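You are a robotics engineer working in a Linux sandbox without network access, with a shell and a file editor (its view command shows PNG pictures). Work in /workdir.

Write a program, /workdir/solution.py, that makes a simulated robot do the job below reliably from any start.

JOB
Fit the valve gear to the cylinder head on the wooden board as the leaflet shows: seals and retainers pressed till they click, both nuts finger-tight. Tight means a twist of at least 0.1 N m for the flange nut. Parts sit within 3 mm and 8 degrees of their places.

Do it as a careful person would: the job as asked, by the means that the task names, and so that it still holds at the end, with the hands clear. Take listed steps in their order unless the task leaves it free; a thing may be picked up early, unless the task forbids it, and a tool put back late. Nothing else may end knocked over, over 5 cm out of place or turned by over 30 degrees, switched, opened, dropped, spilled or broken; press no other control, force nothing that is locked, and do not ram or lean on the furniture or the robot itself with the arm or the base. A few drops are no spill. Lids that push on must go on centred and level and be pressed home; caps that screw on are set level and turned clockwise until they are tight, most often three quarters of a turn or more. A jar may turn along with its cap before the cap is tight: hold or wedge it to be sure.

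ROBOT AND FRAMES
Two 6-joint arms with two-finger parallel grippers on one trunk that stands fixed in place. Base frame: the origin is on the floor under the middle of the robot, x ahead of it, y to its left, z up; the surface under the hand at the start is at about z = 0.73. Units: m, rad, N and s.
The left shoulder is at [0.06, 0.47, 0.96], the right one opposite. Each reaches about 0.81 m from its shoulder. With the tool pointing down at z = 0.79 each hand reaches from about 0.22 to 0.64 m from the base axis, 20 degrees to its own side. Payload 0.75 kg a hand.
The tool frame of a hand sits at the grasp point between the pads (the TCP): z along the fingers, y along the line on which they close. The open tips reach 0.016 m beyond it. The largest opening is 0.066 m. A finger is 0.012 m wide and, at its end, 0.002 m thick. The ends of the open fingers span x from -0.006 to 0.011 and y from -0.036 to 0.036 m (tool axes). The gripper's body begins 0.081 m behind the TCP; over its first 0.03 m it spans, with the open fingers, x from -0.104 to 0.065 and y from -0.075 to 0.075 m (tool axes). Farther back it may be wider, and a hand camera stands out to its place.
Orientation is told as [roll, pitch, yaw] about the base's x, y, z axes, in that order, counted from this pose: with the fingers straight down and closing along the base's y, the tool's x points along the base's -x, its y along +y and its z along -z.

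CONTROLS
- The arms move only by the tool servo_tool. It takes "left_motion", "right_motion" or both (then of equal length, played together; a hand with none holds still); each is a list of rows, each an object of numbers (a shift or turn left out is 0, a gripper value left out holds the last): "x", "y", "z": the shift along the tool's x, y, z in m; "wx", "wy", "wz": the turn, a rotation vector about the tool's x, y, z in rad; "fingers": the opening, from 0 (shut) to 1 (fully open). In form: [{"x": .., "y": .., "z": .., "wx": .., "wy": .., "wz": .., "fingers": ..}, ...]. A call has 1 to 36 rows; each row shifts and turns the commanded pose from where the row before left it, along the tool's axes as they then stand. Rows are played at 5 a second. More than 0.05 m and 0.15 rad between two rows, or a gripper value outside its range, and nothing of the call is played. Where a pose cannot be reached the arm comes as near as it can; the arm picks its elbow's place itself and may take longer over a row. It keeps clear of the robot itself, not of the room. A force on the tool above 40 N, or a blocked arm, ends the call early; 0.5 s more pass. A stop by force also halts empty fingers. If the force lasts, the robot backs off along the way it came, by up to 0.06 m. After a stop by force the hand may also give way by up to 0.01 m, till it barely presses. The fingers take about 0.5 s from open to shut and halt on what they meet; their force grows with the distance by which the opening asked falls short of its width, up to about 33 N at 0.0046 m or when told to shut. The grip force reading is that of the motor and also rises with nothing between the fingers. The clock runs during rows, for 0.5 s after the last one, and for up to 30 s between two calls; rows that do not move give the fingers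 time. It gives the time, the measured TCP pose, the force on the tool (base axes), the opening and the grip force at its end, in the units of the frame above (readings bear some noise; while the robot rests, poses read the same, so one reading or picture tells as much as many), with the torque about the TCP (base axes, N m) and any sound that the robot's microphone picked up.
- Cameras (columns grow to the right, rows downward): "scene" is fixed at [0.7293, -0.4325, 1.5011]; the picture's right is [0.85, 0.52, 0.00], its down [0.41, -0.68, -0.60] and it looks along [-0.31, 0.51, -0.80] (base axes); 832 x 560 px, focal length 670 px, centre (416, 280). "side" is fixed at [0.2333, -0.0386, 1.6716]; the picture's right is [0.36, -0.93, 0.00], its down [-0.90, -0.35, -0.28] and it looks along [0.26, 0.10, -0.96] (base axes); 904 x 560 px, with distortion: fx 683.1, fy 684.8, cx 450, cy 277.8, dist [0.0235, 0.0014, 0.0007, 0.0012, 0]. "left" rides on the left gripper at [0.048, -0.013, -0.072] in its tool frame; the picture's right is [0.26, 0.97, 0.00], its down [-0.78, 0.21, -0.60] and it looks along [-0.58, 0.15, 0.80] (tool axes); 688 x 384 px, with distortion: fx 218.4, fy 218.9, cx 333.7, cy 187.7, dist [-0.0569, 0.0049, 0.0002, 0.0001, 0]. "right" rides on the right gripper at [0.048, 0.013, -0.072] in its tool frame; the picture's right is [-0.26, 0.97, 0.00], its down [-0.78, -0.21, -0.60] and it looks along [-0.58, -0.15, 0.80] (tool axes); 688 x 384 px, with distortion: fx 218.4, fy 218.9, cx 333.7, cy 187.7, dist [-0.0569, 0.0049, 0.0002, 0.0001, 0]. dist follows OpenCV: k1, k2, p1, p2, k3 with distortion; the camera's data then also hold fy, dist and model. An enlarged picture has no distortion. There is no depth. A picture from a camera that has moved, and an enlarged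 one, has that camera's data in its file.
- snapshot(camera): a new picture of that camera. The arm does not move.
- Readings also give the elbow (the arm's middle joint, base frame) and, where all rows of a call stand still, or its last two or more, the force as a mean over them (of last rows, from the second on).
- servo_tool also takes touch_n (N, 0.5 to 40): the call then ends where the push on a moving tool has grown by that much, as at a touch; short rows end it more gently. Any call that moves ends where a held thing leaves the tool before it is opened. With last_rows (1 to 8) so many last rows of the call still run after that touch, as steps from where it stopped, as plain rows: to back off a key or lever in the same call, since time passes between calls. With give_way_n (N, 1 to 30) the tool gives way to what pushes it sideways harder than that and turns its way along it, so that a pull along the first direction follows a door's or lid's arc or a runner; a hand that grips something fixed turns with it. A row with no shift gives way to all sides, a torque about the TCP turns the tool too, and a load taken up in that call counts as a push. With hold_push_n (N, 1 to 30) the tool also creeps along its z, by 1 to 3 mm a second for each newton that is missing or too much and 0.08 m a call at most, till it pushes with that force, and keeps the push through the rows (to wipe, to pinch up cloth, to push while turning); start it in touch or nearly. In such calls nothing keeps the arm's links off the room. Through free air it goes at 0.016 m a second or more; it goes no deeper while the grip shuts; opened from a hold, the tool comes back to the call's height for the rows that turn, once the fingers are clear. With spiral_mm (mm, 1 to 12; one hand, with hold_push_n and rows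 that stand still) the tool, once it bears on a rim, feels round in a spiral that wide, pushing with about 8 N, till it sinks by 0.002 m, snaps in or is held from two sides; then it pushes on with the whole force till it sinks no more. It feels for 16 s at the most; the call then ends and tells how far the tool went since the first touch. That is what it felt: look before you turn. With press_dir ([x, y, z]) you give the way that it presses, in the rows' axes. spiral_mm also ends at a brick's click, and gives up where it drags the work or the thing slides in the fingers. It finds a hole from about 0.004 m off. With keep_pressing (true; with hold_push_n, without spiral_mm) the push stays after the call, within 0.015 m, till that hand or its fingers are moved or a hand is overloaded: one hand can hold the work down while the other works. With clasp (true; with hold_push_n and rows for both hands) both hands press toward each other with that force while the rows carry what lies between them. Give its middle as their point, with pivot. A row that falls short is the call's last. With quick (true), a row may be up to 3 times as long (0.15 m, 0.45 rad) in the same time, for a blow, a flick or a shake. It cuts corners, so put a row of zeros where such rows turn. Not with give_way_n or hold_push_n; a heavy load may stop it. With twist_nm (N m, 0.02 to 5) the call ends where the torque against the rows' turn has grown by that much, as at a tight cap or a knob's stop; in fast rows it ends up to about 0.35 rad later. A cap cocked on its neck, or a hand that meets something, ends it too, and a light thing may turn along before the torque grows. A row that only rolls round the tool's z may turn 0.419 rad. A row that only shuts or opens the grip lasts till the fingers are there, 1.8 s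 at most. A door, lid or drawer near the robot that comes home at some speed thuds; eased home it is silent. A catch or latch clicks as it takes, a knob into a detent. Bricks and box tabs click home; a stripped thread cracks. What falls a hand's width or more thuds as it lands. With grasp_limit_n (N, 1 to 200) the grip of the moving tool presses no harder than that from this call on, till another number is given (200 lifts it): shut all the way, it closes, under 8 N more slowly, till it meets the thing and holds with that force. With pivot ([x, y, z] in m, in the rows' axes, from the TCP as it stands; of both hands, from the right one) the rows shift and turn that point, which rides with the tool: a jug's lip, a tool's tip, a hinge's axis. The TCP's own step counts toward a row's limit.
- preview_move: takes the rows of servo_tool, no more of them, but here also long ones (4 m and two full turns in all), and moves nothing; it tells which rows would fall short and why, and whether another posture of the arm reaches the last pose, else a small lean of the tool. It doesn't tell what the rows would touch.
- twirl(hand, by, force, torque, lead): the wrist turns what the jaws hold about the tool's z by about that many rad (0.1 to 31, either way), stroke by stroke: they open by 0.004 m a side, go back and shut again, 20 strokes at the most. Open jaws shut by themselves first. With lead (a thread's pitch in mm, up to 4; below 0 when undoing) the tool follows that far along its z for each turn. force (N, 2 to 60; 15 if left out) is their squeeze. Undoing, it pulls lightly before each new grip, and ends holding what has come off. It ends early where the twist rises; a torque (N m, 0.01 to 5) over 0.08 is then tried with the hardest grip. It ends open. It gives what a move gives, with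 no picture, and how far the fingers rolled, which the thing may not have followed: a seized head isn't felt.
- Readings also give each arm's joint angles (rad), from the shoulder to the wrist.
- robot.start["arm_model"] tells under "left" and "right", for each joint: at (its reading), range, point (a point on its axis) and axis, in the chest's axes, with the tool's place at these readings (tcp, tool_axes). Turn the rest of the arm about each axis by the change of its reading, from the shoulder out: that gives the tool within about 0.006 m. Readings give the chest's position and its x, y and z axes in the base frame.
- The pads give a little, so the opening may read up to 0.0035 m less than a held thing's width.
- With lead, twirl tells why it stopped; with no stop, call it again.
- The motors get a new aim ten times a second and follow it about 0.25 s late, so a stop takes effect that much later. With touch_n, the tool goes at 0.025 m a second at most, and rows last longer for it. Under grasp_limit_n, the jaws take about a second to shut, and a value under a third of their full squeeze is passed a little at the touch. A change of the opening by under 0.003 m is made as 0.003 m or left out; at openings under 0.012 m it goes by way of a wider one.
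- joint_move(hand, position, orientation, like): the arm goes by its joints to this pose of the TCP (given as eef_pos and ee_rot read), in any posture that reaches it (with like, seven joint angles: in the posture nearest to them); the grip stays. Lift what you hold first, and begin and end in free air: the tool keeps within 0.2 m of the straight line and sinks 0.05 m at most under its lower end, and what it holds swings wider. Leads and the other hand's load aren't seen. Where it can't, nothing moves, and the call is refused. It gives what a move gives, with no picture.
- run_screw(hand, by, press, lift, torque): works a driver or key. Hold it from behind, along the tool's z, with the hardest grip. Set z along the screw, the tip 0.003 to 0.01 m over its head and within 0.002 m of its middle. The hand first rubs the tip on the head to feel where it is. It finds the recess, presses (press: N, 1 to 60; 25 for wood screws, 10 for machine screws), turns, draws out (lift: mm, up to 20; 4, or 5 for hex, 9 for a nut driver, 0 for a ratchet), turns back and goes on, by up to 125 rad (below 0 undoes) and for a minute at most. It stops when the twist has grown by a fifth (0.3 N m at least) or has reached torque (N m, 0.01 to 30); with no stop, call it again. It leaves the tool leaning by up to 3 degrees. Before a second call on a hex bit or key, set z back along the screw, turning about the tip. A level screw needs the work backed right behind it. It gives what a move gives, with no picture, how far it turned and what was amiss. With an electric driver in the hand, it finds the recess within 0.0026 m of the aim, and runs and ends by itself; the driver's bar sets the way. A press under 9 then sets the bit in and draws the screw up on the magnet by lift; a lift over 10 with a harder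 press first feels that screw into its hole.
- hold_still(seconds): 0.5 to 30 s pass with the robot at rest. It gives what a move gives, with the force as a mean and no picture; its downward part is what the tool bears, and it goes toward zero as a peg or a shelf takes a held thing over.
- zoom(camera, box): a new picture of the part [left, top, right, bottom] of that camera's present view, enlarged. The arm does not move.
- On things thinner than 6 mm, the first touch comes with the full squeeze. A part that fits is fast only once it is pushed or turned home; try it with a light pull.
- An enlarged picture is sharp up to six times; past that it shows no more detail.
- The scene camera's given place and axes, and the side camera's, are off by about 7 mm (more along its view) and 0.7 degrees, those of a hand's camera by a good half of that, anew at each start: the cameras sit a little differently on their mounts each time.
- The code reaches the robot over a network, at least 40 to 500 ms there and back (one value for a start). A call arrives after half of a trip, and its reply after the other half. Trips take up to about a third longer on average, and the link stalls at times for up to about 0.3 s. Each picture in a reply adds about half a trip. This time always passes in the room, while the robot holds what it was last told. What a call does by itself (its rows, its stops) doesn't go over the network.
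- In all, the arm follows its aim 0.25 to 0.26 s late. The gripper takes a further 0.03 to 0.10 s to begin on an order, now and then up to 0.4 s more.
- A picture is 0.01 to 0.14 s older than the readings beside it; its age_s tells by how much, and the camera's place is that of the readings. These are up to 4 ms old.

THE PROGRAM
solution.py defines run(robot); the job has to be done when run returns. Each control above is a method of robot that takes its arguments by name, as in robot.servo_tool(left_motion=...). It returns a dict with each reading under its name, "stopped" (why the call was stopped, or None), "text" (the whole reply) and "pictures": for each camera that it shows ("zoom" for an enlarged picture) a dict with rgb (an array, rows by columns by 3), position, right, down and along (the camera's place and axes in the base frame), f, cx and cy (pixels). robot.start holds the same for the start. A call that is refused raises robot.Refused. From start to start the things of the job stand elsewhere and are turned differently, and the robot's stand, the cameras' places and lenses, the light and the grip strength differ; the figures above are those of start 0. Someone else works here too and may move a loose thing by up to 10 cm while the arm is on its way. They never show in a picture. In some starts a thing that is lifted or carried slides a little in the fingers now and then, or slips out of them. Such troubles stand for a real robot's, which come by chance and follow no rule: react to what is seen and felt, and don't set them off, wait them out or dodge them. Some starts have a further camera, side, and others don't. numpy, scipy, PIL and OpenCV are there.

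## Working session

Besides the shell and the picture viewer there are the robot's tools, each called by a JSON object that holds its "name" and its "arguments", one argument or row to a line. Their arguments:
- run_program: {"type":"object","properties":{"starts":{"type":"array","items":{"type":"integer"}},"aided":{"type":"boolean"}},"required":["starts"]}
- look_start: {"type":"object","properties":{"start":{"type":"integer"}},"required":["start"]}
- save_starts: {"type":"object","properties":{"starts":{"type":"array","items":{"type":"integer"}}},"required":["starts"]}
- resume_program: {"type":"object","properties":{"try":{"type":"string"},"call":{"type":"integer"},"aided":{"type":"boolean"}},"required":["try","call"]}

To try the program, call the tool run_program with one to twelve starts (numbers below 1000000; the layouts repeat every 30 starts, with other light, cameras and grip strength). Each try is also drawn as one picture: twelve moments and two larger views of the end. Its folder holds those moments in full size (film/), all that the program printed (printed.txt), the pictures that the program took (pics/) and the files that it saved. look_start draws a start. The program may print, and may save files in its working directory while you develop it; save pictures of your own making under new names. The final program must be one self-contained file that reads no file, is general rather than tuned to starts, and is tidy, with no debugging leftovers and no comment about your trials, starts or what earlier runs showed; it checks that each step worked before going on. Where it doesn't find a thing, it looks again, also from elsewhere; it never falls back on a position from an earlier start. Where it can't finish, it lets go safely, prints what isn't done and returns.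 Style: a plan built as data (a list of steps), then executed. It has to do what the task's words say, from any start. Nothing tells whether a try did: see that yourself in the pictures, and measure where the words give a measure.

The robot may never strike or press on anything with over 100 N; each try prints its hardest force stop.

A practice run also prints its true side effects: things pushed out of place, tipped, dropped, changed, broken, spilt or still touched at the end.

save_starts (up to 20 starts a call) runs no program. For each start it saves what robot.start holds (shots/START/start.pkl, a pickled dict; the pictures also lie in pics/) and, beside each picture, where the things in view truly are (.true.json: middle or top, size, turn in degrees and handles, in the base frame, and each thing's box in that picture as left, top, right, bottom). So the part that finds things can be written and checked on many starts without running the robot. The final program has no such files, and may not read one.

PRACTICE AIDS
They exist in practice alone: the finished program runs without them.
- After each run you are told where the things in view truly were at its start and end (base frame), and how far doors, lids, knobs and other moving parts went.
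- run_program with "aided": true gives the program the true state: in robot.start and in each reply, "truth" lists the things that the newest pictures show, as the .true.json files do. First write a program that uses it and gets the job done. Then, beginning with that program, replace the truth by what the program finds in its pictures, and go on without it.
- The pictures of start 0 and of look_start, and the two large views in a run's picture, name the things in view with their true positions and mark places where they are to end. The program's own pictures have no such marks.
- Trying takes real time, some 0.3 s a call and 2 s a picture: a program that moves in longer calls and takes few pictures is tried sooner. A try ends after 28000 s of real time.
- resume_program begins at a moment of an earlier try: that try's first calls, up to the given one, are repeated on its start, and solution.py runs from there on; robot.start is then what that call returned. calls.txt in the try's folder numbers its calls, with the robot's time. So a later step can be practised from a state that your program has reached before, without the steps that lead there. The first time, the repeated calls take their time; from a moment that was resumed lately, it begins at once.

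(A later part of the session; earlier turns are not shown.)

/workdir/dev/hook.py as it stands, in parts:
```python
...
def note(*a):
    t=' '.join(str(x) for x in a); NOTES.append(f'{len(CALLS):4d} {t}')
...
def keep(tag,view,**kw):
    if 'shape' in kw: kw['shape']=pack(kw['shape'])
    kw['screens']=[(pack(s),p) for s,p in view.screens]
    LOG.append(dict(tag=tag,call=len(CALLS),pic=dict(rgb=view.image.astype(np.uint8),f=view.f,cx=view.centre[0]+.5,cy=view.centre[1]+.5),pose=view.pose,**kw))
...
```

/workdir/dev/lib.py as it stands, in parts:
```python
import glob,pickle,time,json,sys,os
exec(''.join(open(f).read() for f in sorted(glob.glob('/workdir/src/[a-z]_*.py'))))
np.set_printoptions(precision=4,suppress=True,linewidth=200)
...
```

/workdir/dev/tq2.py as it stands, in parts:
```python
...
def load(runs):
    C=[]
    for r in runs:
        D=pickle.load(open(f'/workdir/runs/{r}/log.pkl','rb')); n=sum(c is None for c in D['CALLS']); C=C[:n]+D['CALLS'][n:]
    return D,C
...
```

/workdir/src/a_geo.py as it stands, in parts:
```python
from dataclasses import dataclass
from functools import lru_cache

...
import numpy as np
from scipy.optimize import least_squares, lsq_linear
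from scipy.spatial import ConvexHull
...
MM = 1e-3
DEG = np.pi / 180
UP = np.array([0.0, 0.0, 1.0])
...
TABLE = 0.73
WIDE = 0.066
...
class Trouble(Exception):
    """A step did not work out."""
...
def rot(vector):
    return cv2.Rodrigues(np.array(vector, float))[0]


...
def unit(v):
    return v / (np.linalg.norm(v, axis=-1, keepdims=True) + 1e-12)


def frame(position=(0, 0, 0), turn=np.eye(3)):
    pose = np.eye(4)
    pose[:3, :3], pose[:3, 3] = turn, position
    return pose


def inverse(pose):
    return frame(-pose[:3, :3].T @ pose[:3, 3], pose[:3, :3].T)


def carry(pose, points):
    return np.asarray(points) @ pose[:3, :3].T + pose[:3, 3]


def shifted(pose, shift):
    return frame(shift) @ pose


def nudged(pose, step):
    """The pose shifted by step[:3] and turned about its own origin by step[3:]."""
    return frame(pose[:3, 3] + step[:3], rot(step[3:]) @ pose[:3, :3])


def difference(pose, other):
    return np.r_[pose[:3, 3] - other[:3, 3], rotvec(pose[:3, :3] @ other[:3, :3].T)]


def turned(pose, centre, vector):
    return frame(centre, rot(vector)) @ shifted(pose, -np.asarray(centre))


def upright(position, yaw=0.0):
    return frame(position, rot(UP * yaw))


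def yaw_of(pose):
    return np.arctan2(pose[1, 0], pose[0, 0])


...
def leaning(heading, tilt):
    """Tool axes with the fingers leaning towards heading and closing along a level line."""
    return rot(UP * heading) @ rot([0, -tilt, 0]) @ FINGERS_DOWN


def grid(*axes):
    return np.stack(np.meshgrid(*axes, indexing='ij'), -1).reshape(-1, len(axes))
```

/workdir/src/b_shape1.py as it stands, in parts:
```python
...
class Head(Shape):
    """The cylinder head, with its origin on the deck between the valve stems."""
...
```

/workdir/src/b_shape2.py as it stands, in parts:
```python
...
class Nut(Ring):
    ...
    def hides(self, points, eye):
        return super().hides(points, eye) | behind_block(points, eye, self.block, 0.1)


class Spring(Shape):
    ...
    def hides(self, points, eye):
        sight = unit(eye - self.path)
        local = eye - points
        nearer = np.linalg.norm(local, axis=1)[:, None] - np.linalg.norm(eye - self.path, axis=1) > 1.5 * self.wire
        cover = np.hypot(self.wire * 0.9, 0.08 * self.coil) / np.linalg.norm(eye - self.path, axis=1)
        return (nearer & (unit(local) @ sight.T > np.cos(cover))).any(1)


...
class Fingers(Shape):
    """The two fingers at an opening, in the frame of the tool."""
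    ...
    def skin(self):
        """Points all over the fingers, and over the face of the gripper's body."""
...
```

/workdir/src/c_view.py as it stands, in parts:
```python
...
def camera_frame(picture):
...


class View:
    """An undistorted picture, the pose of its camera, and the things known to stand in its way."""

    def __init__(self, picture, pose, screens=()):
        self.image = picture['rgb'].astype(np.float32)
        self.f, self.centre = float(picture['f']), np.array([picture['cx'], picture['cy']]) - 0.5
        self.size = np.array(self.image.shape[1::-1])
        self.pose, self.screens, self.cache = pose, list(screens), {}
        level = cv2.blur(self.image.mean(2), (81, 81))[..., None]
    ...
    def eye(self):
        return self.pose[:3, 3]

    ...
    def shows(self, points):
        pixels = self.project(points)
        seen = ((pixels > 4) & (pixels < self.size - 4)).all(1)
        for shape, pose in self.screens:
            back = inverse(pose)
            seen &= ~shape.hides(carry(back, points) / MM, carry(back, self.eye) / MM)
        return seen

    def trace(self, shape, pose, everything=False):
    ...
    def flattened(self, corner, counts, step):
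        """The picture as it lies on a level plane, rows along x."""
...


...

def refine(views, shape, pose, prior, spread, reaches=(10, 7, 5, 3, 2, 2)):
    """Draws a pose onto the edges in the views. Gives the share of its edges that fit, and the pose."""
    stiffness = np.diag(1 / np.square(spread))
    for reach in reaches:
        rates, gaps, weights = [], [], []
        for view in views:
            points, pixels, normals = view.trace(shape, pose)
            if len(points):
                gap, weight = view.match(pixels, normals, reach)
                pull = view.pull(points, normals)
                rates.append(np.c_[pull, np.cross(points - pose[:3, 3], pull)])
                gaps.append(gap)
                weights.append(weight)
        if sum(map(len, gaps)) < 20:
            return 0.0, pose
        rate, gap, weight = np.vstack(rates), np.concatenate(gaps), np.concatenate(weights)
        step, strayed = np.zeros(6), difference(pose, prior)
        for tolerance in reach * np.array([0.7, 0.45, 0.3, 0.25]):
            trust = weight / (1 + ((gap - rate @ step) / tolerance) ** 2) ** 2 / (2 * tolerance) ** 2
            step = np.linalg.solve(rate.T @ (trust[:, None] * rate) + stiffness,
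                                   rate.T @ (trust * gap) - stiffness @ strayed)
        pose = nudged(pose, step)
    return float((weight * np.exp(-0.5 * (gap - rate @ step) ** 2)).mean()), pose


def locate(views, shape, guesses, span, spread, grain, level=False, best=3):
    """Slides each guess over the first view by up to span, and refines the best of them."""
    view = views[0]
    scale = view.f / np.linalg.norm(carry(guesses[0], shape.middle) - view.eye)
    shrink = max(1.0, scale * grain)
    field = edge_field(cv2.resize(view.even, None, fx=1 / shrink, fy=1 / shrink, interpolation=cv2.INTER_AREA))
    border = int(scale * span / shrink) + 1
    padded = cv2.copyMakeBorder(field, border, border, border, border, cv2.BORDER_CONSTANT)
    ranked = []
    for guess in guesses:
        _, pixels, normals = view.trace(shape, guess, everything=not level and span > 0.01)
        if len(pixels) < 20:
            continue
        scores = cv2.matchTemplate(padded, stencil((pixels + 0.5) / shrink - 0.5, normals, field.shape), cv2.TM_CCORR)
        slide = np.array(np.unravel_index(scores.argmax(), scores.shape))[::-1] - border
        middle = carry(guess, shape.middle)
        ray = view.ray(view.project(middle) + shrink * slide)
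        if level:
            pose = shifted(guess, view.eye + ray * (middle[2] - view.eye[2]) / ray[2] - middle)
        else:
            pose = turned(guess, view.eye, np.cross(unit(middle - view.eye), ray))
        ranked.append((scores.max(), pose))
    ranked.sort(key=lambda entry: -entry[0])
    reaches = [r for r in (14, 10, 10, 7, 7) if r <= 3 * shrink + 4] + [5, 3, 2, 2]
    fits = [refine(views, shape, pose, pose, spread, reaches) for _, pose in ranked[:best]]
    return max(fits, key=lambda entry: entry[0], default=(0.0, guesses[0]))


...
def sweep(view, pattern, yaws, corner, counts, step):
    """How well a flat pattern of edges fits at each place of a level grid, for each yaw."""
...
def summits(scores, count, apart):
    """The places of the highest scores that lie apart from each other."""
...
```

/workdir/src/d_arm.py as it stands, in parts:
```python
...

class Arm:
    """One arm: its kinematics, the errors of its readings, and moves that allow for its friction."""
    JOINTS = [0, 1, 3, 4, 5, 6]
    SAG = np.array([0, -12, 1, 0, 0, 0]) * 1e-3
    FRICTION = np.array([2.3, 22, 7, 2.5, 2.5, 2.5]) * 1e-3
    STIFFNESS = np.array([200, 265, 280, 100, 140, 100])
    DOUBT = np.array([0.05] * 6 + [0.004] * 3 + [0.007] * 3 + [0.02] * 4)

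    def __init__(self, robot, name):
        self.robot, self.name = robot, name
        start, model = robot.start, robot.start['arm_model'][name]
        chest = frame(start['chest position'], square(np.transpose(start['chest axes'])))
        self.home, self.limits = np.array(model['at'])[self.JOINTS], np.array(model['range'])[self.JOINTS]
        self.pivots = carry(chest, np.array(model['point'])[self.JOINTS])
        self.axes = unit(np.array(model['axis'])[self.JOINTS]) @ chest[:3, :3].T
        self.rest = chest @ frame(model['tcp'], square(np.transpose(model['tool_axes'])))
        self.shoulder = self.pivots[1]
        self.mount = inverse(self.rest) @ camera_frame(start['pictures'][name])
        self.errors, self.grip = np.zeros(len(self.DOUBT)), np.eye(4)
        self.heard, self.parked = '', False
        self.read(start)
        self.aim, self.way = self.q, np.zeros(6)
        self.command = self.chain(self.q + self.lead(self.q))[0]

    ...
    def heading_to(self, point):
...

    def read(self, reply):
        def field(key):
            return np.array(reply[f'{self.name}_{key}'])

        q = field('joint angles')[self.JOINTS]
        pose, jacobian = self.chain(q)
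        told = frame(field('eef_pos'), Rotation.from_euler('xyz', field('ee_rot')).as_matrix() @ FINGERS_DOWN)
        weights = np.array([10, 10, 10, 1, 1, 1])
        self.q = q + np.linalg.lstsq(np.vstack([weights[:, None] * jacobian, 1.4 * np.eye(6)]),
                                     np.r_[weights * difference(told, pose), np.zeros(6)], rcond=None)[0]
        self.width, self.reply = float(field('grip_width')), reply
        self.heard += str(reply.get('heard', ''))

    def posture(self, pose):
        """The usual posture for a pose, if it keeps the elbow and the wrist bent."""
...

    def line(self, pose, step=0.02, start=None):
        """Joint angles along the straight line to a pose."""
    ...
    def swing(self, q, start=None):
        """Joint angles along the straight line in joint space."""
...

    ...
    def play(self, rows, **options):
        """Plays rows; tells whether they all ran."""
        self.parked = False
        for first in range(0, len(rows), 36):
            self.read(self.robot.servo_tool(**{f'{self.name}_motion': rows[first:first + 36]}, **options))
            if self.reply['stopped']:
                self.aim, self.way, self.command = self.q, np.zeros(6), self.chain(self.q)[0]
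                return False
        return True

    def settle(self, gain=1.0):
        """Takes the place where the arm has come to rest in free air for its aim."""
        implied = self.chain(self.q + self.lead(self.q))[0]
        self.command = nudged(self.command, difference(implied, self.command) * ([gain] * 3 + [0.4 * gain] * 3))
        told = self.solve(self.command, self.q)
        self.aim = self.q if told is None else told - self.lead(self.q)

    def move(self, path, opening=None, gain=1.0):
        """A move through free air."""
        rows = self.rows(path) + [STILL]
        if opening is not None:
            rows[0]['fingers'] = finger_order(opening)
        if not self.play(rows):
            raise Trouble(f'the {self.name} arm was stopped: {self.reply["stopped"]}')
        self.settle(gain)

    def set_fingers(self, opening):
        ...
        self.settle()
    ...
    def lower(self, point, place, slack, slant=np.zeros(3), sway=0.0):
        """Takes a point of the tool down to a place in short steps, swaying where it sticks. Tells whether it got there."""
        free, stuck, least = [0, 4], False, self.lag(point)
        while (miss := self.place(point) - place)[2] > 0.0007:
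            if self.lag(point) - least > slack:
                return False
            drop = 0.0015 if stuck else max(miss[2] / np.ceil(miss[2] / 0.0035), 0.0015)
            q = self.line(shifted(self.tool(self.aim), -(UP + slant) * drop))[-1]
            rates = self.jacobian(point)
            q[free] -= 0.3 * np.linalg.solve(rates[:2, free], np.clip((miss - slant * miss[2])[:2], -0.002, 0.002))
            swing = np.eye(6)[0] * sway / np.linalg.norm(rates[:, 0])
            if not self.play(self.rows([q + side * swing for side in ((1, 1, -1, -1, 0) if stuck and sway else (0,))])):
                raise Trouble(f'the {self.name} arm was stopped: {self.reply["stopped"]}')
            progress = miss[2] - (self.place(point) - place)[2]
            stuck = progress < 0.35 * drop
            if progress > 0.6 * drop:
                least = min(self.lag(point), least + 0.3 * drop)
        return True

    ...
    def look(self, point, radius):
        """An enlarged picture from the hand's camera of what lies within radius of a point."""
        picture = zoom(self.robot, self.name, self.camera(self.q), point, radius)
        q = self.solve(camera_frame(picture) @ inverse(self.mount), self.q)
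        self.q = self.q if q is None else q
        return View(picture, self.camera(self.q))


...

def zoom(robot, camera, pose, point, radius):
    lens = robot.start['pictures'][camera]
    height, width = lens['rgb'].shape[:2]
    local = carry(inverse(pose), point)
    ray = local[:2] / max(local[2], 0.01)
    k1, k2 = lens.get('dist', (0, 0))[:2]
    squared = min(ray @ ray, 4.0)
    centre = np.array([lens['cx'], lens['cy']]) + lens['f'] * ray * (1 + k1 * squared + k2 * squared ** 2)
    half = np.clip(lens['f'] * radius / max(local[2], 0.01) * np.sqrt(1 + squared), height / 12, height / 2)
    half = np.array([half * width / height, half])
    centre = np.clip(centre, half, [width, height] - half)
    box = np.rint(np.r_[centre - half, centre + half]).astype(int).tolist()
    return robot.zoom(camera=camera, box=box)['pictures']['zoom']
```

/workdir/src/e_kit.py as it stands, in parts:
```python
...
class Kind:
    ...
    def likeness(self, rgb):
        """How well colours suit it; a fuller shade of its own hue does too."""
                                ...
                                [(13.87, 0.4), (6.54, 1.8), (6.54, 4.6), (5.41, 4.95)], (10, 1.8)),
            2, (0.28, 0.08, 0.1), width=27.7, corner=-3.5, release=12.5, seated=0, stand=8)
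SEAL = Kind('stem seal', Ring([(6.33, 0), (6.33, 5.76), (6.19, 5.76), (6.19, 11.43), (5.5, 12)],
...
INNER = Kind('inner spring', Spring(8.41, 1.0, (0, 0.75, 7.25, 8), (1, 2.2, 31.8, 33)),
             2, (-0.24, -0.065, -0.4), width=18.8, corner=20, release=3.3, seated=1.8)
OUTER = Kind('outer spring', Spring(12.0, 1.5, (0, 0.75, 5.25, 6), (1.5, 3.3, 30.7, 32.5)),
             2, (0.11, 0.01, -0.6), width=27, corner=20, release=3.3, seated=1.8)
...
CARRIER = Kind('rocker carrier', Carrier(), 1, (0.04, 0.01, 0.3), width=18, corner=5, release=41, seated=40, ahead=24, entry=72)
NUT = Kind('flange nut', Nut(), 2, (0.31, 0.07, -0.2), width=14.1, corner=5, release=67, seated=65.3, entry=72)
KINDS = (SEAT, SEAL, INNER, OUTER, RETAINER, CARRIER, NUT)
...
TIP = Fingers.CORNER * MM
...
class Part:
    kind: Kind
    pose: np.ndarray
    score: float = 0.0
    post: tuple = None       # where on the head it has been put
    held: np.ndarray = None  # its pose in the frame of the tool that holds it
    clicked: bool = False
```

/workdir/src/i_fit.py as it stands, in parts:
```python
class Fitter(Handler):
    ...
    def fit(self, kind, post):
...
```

```bash
cd /workdir && rm -rf /tmp/src_024 && cp -r src /tmp/src_024 && python3 - <<'E'
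import re
def sub(f,a,b,n=1):
    s=open('src/'+f).read(); assert s.count(a)>=1,(f,a); open('src/'+f,'w').write(s.replace(a,b) if n==0 else s.replace(a,b,n))
sub('a_geo.py','from scipy.optimize import least_squares, lsq_linear','from scipy.optimize import least_squares, linear_sum_assignment')
sub('a_geo.py','''def grid(*axes):''','''def apart(pose, other):
    """The level distance between two poses."""
    return np.hypot(*(pose - other)[:2, 3])


def grid(*axes):''')
# view
sub('c_view.py','''class View:''','''def unhidden(points, eye, screens):
    """Which points no screen, a shape at a pose, hides from eye."""
    seen = np.ones(len(points), bool)
    for shape, pose in screens:
        back = inverse(pose)
        seen &= ~shape.hides(carry(back, points) / MM, carry(back, eye) / MM)
    return seen


class View:''')
sub('c_view.py','''        seen = ((pixels > 4) & (pixels < self.size - 4)).all(1)
        for shape, pose in self.screens:
            back = inverse(pose)
            seen &= ~shape.hides(carry(back, points) / MM, carry(back, self.eye) / MM)
        return seen
''','''        return ((pixels > 4) & (pixels < self.size - 4)).all(1) & unhidden(points, self.eye, self.screens)
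''')
# arm
sub('d_arm.py','''class Arm:''','''class Link:
    """Passes calls on to the robot and counts the clicks that it hears."""

    def __init__(self, robot):
        self.robot, self.start, self.clicks = robot, robot.start, 0

    def call(self, control, **arguments):
        try:
            reply = getattr(self.robot, control)(**arguments)
        except self.robot.Refused as refusal:
            raise Trouble(f'the robot refused a call: {refusal}') from refusal
        self.clicks += 'snap' in str(reply.get('heard'))
        return reply

    def zoom(self, camera, pose, point, radius):
        """An enlarged picture of what lies within radius of a point, from a camera at a pose."""
        lens = self.start['pictures'][camera]
        height, width = lens['rgb'].shape[:2]
        local = carry(inverse(pose), point)
        ray = local[:2] / max(local[2], 0.01)
        k1, k2 = lens.get('dist', (0, 0))[:2]
        squared = min(ray @ ray, 4.0)
        centre = np.array([lens['cx'], lens['cy']]) + lens['f'] * ray * (1 + k1 * squared + k2 * squared ** 2)
        half = np.clip(lens['f'] * radius / max(local[2], 0.01) * np.sqrt(1 + squared), height / 12, height / 2)
        half = np.array([half * width / height, half])
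        centre = np.clip(centre, half, [width, height] - half)
        box = np.rint(np.r_[centre - half, centre + half]).astype(int).tolist()
        return self.call('zoom', camera=camera, box=box)['pictures']['zoom']


class Arm:''')
sub('d_arm.py','''    def __init__(self, robot, name):
        self.robot, self.name = robot, name
        start, model = robot.start, robot.start['arm_model'][name]''','''    def __init__(self, link, name):
        self.link, self.name = link, name
        start, model = link.start, link.start['arm_model'][name]''')
sub('d_arm.py',"        self.heard, self.parked = '', False","        self.load, self.parked = None, False")
sub('d_arm.py',"        self.heard += str(reply.get('heard', ''))\n","")
sub('d_arm.py',"self.robot.servo_tool(**{","self.link.call('servo_tool', **{")
sub('d_arm.py',"zoom(self.robot, self.name,","self.link.zoom(self.name,")
s=open('src/d_arm.py').read(); s=s[:s.index('def zoom(robot')].rstrip()+'\n\n\n'; open('src/d_arm.py','w').write(s)
sub('d_arm.py','''    def settle(self''','''    def follow(self, rows):
        if not self.play(rows):
            raise Trouble(f'the {self.name} arm was stopped: {self.reply["stopped"]}')

    def settle(self''')
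sub('d_arm.py','''        if not self.play(rows):
            raise Trouble(f'the {self.name} arm was stopped: {self.reply["stopped"]}')
        self.settle(gain)''','''        self.follow(rows)
        self.settle(gain)''')
sub('d_arm.py','''            if not self.play(self.rows([q + side * swing for side in ((1, 1, -1, -1, 0) if stuck and sway else (0,))])):
                raise Trouble(f'the {self.name} arm was stopped: {self.reply["stopped"]}')
''','''            self.follow(self.rows([q + side * swing for side in ((1, 1, -1, -1, 0) if stuck and sway else (0,))]))
''')
sub('e_kit.py','release=12.5','release=9')
sub('e_kit.py','''    post: tuple = None       # where on the head it has been put
    held: np.ndarray = None  # its pose in the frame of the tool that holds it
    clicked: bool = False
''','''    post: tuple = None       # where on the head it goes, once it has been picked up
    held: np.ndarray = None  # its pose in the frame of the tool that holds it
    source: np.ndarray = None  # the pose that it was picked up from
    clicks: int = 0          # how many clicks had been heard by then
''')
E
cat > src/f_cell.py <<'E'
# ---------------------------------------------------------------- the robot at its bench

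class Bench:
    """The robot, what it knows of the things before it, and how it gets about among them."""

    def __init__(self, robot):
        self.link = Link(robot)
        self.arms = [Arm(self.link, name) for name in ('left', 'right')]
        self.head, self.head_pose, self.board = Head(), None, None
        self.parts, self.setbacks = [], []

    def place_of(self, post, level):
        return carry(self.head_pose, np.array([*post, level]) * MM)

    def level_of(self, pose):
        return (pose[2, 3] - self.head_pose[2, 3]) / MM

    def move_head(self, pose):
        for part in self.parts:
            if part.post is not None:
                part.pose = pose @ inverse(self.head_pose) @ part.pose
        self.head_pose = pose

    def standing(self, without=None):
        """The shapes and poses of the head and of the parts that no hand holds."""
        things = [(part.kind.shape, part.pose) for part in self.parts if part is not without and part.held is None]
        return things if without is self.head else things + [(self.head, self.head_pose)]

    def view(self, arm, point, radius, target=None):
        """A picture from a hand's camera, with all that may hide the target."""
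        view = arm.look(point, radius)
        view.screens = [(shape, pose) for shape, pose in self.standing(target) if np.linalg.norm(pose[:3, 3] - point) < 0.13]
        view.screens.append((Fingers(arm.width + 0.001), arm.tool()))
        if arm.load not in (None, target):
            view.screens.append((arm.load.kind.shape, arm.tool() @ arm.load.held))
        return view

    def obstacles(self, without=None):
        columns = []
        for shape, pose in self.standing(without):
            x, y, radius, top = shape.columns().T
            columns.append(np.insert(carry(pose, np.c_[x, y, top]), 2, radius, axis=1))
        return np.vstack(columns)

    def clearance(self, arm, tool, opening, columns):
        """How near the hand comes to each obstacle."""
        camera = carry(arm.mount, grid([-21, 0, 21], [-21, 0, 21], [-20, 3]) * MM)
        points = carry(tool, np.vstack([hand_skin(round(opening, 3)), camera]))
        points = points[points[:, 2] < columns[:, 3].max(initial=0) + 0.02, None]
        beside = np.hypot(points[..., 0] - columns[:, 0], points[..., 1] - columns[:, 1]) - columns[:, 2]
        above = points[..., 2] - columns[:, 3]
        return np.where((beside > 0) & (above > 0), np.hypot(beside, above), np.maximum(beside, above)).min(initial=1)

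    def stance(self, arm, grasp, place, rise, opening, headings, columns):
        """The best heading for a grasp at a place from where the hand can rise, and what speaks against it."""
        best = (np.inf, 0.0)
        distances = np.hypot(*(columns[:, :2] - place[:2]).T)
        columns = columns[(distances > 0.003) & (distances < 0.25)]
        for heading in headings:
            if np.cos(heading - arm.heading_to(place)) < 0.3:
                continue
            tool = upright(place, heading) @ grasp
            low, high = arm.posture(tool), arm.posture(shifted(tool, UP * rise))
            if low is None or high is None:
                continue
            room = self.clearance(arm, tool, opening, columns)
            cost = 3 * np.exp(-room / 0.003) + np.exp((0.6 - high[2]) / 0.15) + np.exp((0.25 - low[4]) / 0.1) + 1.5 * low[3] ** 2
            best = min(best, (cost, heading))
        return best

    def aloft(self, arm, tool):
        """Joint angles for the tool raised until all that it may hold clears the head."""
        corner = carry(tool, TIP)
        rise = max(0.0, self.head_pose[2, 3] + 0.105 - corner[2])
        for lean in np.arange(0, 25, 3) * DEG:
            q = arm.posture(shifted(turned(tool, corner, -lean * tool[:3, 1]), UP * rise))
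            if q is not None:
                return q
        raise Trouble(f'out of the {arm.name} arm\'s reach')

    def park(self, arm):
        heading = -np.sign(arm.shoulder[1]) * 25 * DEG
        place = arm.shoulder + [0.27 * np.cos(heading), 0.27 * np.sin(heading), 0.04]
        if not arm.parked:
            arm.move(arm.swing(arm.posture(frame(place, leaning(heading, 10 * DEG)))))
        arm.parked = True

    def clear(self, arm):
        """Lifts a hand out of the work and takes it aside."""
        if not arm.parked and self.head_pose is not None:
            arm.move(arm.line(arm.tool(self.aloft(arm, arm.tool(arm.aim)))))
        self.park(arm)

    def travel(self, arm, tool, opening=None, slant=np.zeros(3)):
        """Up, across and down to a pose, with the other arm out of the way."""
        for other in self.arms:
            if other is not arm:
                self.clear(other)
        near = shifted(tool, (UP + slant) * 0.012)
        up, over = self.aloft(arm, arm.tool(arm.aim)), self.aloft(arm, near)
        path = arm.line(arm.tool(up))
        path += arm.swing(over, path[-1]) + arm.line(near, start=over)
        arm.move(path + arm.line(tool, 0.005, path[-1]), opening)

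    def rise_to(self, arm, level):
        """Lifts the fingertips straight up to a height above the deck."""
        tool = arm.tool(arm.aim)
        rise = max(self.head_pose[2, 3] + level * MM - carry(tool, TIP)[2], 0.003)
        arm.move(arm.line(shifted(tool, UP * rise), 0.008))

    def station(self, arm, point, swivel, tilt, roll, distance):
        """Joint angles at which the fingers point at a place from a distance; None if it is out of reach."""
        heading = arm.heading_to(point)
        axes = leaning(heading + swivel * DEG, tilt * DEG) @ rot(UP * roll * DEG)
        for back in np.arange(5) * 0.02:
            q = arm.posture(frame(point - axes[:, 2] * distance * MM - back * rot(UP * heading)[:, 0], axes))
            if q is not None and q[2] > 0.6 and q[4] > 0.15:
                return q
        return None


@lru_cache(None)
def hand_skin(opening):
    return Fingers(opening).skin()


E
cat > src/g_parts.py <<'E'
# ---------------------------------------------------------------- finding things

class Finder(Bench):
    """Finds the head, the errors of the arms' readings, and the parts."""

    def search_head(self):
        """Searches the table for the rim of the head, and checks each likely place from close by."""
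        corner, counts, step = np.array([0.25, -0.45, TABLE + 0.012 + Head.HEIGHT * MM]), (340, 600), 0.0015
        middle, yaws = corner + [0.28, 0.45, 0], np.arange(0, 360, 8) * DEG
        for arm in self.arms:
            self.clear(arm)
        fixed = [partial(self.fixed_view, name) for name in ('scene', 'side') if name in self.link.start['pictures']]
        for look in fixed + [arm.look for arm in self.arms]:
            scores = sweep(look(middle, 1.0), self.head.flat, yaws, corner, counts, step)
            for i, j in summits(scores.max(0), 4, 20):
                guess = upright(corner + [i * step, j * step, 0], yaws[scores[:, i, j].argmax()])
                view = look(carry(guess, self.head.middle), 0.085)
                guesses = [nudged(guess, np.r_[0, 0, 0, UP * a * DEG]) for a in (-4, 0, 4)]
                score, pose = locate([view], self.head, guesses, 0.012, [0.015] * 3 + [0.05] * 3, 0.0012)
                note('search', round(score, 2))
                if score > (0.25 if self.parts else 0.33):
                    return upright(pose[:3, 3], yaw_of(pose))
        raise Trouble('the cylinder head was not found')

    def fixed_view(self, name, point, radius):
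        picture = self.link.zoom(name, camera_frame(self.link.start['pictures'][name]), point, radius)
        return View(picture, camera_frame(picture))

    def scan_head(self, arm, wide):
        """Looks for the whole head near where it is thought to be. Gives the view, how sure the find is, and its pose."""
        middle = carry(self.head_pose, self.head.middle)
        view = self.view(arm, middle, 0.075, self.head)
        sight = unit(middle - view.eye)
        side = unit(np.cross(UP, sight))
        steps = (-1, 0, 1) if wide else (0,)
        guesses = [shifted(turned(self.head_pose, middle, 0.07 * (a * sight + b * side + c * np.cross(sight, side))), d * 0.011 * sight)
                   for a, b, c, d in grid(steps, steps, steps, (-1, 0, 1))]
        return view, *locate([view], self.head, guesses, 0.035 if wide else 0.012, [0.015] * 3 + [0.06] * 3, 0.0012, best=5)

    def adjust(self, sightings, rough):
        """Fits both arms' errors and the head's pose to the sightings of the head. Gives how badly each of them fits."""
        size, rough = len(Arm.DOUBT), np.r_[rough[:2, 3], TABLE + 0.068, yaw_of(rough)]
        doubt = np.r_[Arm.DOUBT, Arm.DOUBT, 0.03, 0.03, 0.01, 0.1]
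        middle = frame(self.head.middle)

        def misfits(x):
            x = x * doubt
            head = upright(rough[:3] + x[-4:-1], rough[3] + x[-1]) @ middle
            rows = [difference(self.arms[k].camera(q, x[k * size:(k + 1) * size]) @ seen @ middle, head)
                    for k, q, seen in sightings]
            return np.array(rows) / ([0.00015] * 3 + [0.0012] * 3)

        x = np.r_[self.arms[0].errors, self.arms[1].errors, self.head_pose[:3, 3] - rough[:3], 0] / doubt
        x = least_squares(lambda x: np.r_[misfits(x).ravel(), x], x, method='lm', xtol=1e-4, ftol=1e-4).x
        for k, arm in enumerate(self.arms):
            arm.errors = (x * doubt)[k * size:(k + 1) * size]
        self.head_pose = upright(rough[:3] + (x * doubt)[-4:-1], rough[3] + x[-1] * doubt[-1])
        return np.abs(misfits(x)).max(1)

    def calibrate(self):
        """Finds the head. Each hand then looks at it from several sides, which shows the errors of its readings."""
        self.head_pose = rough = self.search_head()
        sightings = []
        for k, arm in enumerate(self.arms):
            arm.errors, count = np.zeros(len(Arm.DOUBT)), 0
            for station in STATIONS:
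                q = self.station(arm, carry(self.head_pose, self.head.middle), *station)
                if q is not None:
                    arm.move(arm.swing(q), opening=WIDE)
                    view, score, pose = self.scan_head(arm, count < 3)
                    if score > 0.4:
                        sightings.append((k, arm.q, inverse(view.pose) @ pose))
                        misfits, count = self.adjust(sightings, rough), count + 1
                        note('cal', k, round(score, 2), round(misfits.max(), 1))
                        if misfits.max() > 15:
                            del sightings[misfits.argmax()]
                            misfits, count = self.adjust(sightings, rough), count - 1
            self.park(arm)
            if count < 4:
                raise Trouble(f'the {arm.name} hand saw the head from too few sides')
        self.board = self.head_pose[2, 3] - Head.HEIGHT * MM

    def refind_head(self):
        """Makes sure where the head stands, searching the table for it if it is gone."""
        for lost, station in ((False, STATIONS[0]), (True, STATIONS[0]), (False, STATIONS[2])):
            if lost:
                rough = self.search_head()
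                self.move_head(upright(np.r_[rough[:2, 3], self.head_pose[2, 3]], yaw_of(rough)))
            for arm in sorted(self.arms, key=lambda arm: arm.load is not None):
                q = self.station(arm, carry(self.head_pose, self.head.middle), *station)
                if q is not None:
                    self.travel(arm, arm.tool(q), None if arm.load else WIDE)
                    _, score, pose = self.scan_head(arm, True)
                    note('refind', round(score, 2), difference(pose, self.head_pose) * 1e3)
                    if score > 0.4:
                        return self.move_head(upright(pose[:3, 3], yaw_of(pose)))
        raise Trouble('the cylinder head was not found again')

    def sight_head(self, arm, point):
        """Measures the head's pose anew from this hand's camera."""
        view = self.view(arm, point, 0.05, self.head)
        spread = [0.002] * 3 + [0.005, 0.005, 0.02]
        score, pose = refine([view], self.head, self.head_pose, self.head_pose, spread, (8, 6, 4, 3, 2, 2))
        if score < 0.5:
            guesses = [self.head_pose @ upright([0, 0, 0], turn * DEG) for turn in (-6, -3, 0, 3, 6)]
            score, pose = max((score, pose), locate([view], self.head, guesses, 0.012, spread, 0.0008, True, 5), key=sureness)
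        keep('head', view, shape=self.head, fit=pose, score=score, prior=self.head_pose, screens=view.screens)
        note('head', round(score, 2), difference(pose, self.head_pose) * 1e3)
        if score < 0.35:
            raise Trouble('the head is not where it was')
        self.move_head(upright(pose[:3, 3], yaw_of(pose)))

    def find_fingers(self, index):
        """Measures where a hand's fingertips are in its camera."""
        arm, steps = self.arms[index], []
        for offset in SURVEY[0] + SURVEY[1]:
            if not steps and self.overlook(arm, offset) is not None:
                for opening in (0.045, 0.016):
                    arm.set_fingers(opening)
                    view, fingers = arm.look(carry(arm.tool(), [0, 0, 0.005]), 0.028), Fingers(arm.width)
                    view.pose = inverse(arm.tool()) @ view.pose
                    guesses = [frame(UP * depth) for depth in (-0.003, 0, 0.003)]
                    _, pose = locate([view], fingers, guesses, 0.007, [0.001] * 3 + [0.004] * 3, 0.0004, True)
                    score, pose = refine([view], fingers, pose, np.eye(4), [0.002] * 3 + [0.004] * 3, (4, 3, 2, 2))
                    note('fingers', round(score, 2), difference(pose, np.eye(4)) * 1e3)
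                    if score > 0.4:
                        steps.append(difference(pose, np.eye(4)))
        if not steps:
            raise Trouble(f'the {arm.name} hand\'s fingers are not seen')
        arm.grip = arm.grip @ nudged(np.eye(4), np.mean(steps, 0))

    def overlook(self, arm, offset):
        """Takes a hand as nearly above a place beside the head as it comes. Gives the place."""
        middle = np.r_[self.head_pose[:2, 3] + np.multiply(offset, [1, np.sign(arm.shoulder[1])]), self.board]
        heading = arm.heading_to(middle) * 0.7
        for back in np.arange(0.03, 0.2, 0.02):
            q = arm.posture(frame(middle + rot(UP * heading) @ [-back, 0, 0.16], leaning(heading, 6 * DEG)))
            if q is not None and q[2] > 0.6:
                self.travel(arm, arm.tool(q), WIDE)
                return middle
        return None

    def spot(self, view, kind, middle, level):
        """What looks like parts of a kind that stand on a level round a point."""
        shape, step, counts = kind.shape, 0.0008, (380, 380)
        corner = np.r_[middle[:2] - step * counts[0] / 2, level]
        yaws = np.arange(0, shape.period, 0.2 * 0.012 / shape.radius) if kind in (NUT, CARRIER) else np.zeros(1)
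        scores = sweep(view, shape.top, yaws, corner, counts, step)
        colours = kind.likeness(view.flattened(corner + UP * shape.height * 0.8, counts, step))
        colours = cv2.blur(colours, (int(kind.width * 0.7 * MM / step) | 1,) * 2)
        found = []
        for i, j in summits(scores.max(0) * (0.1 + colours), 5, 6):
            place = corner + [i * step, j * step, 0]
            if np.hypot(*(place - self.head_pose[:3, 3])[:2]) > 0.06 and view.shows(place[None] + shape.middle)[0]:
                turns = kind.turns if kind in (INNER, OUTER) else [yaws[scores[:, i, j].argmax()]]
                score, pose = max((refine([view], shape, upright(place, yaw), upright(place, yaw),
                                          [0.002, 0.002, 0.0005, 0.002, 0.002, 0.2], (4, 3, 2, 2)) for yaw in turns), key=sureness)
                score *= min(1, 0.2 + 2 * float(colours[i, j]))
                found.append(Part(kind, upright(np.r_[pose[:2, 3], level], yaw_of(pose)), score))
        return [part for part in found if part.score > 0.3]

    def allot(self, finds, wanted):
        """Gives each wanted part a place of its own, so that all of them together suit the pictures best."""
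        rated = []
        for part in sum(finds, []):
            views = sum(any(other.kind is part.kind and np.linalg.norm((other.pose - part.pose)[:3, 3]) < 0.004 for other in find)
                        for find in finds)
            doubts = sum(apart(pose, part.pose) < 0.01 for pose, *_ in self.setbacks)
            if all(apart(part.pose, other.pose) > 0.012 for other in self.parts):
                rated.append(Part(part.kind, part.pose, part.score + 0.08 * (min(views, 3) - 1) - 0.08 * doubts))
        places = []
        for part in sorted(rated, key=lambda part: -part.score):
            place = next((place for place in places if apart(place[0].pose, part.pose) < 0.012), None)
            places.append([part]) if place is None else place.append(part)
        table = [[next((part for part in place if part.kind is kind), None) for place in places] for kind in wanted]
        rows, columns = linear_sum_assignment([[-part.score if part else 0 for part in row] for row in table])
        return [table[i][j] for i, j in zip(rows, columns) if table[i][j]]

    def survey(self):
        """Looks for the parts that are not yet found, first beside the head and then farther round it."""
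        wanted = [kind for kind in KINDS for _ in range(kind.count - sum(part.kind is kind for part in self.parts))]
        finds, first = [], not self.parts
        for round_, offsets in enumerate(SURVEY):
            for arm in sorted(self.arms, key=lambda arm: arm.parked):
                for offset in offsets:
                    if (middle := self.overlook(arm, offset)) is not None:
                        view = arm.look(middle, 0.12)
                        view.screens = [(Fingers(arm.width), arm.tool())]
                        keep('over', view)
                        heights = (0,) if first and not round_ else (0, TABLE - self.board)
                        finds.append([part for kind in set(wanted) for height in {kind.stand * MM, *heights}
                                      for part in self.spot(view, kind, middle, self.board + height)])
            chosen = self.allot(finds, wanted)
            note('parts', [(p.kind.name[:2] + p.kind.name[-2:], *np.round(p.pose[:3, 3] * 1e3).astype(int).tolist(), round(p.score, 2)) for p in chosen])
            if sum(part.score > 0.42 for part in chosen) == len(wanted):
                break
        self.parts += chosen


E
python3 - <<'E'
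def sub(f,a,b,n=1):
    s=open('/workdir/src/'+f).read(); assert s.count(a)>=1,(f,a); open('/workdir/src/'+f,'w').write(s.replace(a,b) if n==0 else s.replace(a,b,n))
sub('a_geo.py','import lru_cache','import lru_cache, partial')
sub('c_view.py','def refine(','''def sureness(fit):
    return fit[0]


def refine(''')
sub('c_view.py','key=lambda entry: entry[0]','key=sureness',0)
sub('e_kit.py','AIMS = ','''STATIONS = ((0, 15, 0, 150), (0, 32, 0, 115), (-30, 40, 0, 120), (30, 40, 0, 120), (15, 25, 25, 130),
            (-15, 25, -25, 130), (-35, 50, 0, 150), (25, 50, 0, 150), (0, 8, 0, 180))
SURVEY = (((0, 0.15), (0.05, 0.19)), ((-0.1, 0.08), (-0.06, 0.27), (0.08, 0.08)), ((-0.18, 0.02), (-0.18, 0.18), (0.06, 0.3)))
AIMS = ''')
E
```

```text
(no output)
```

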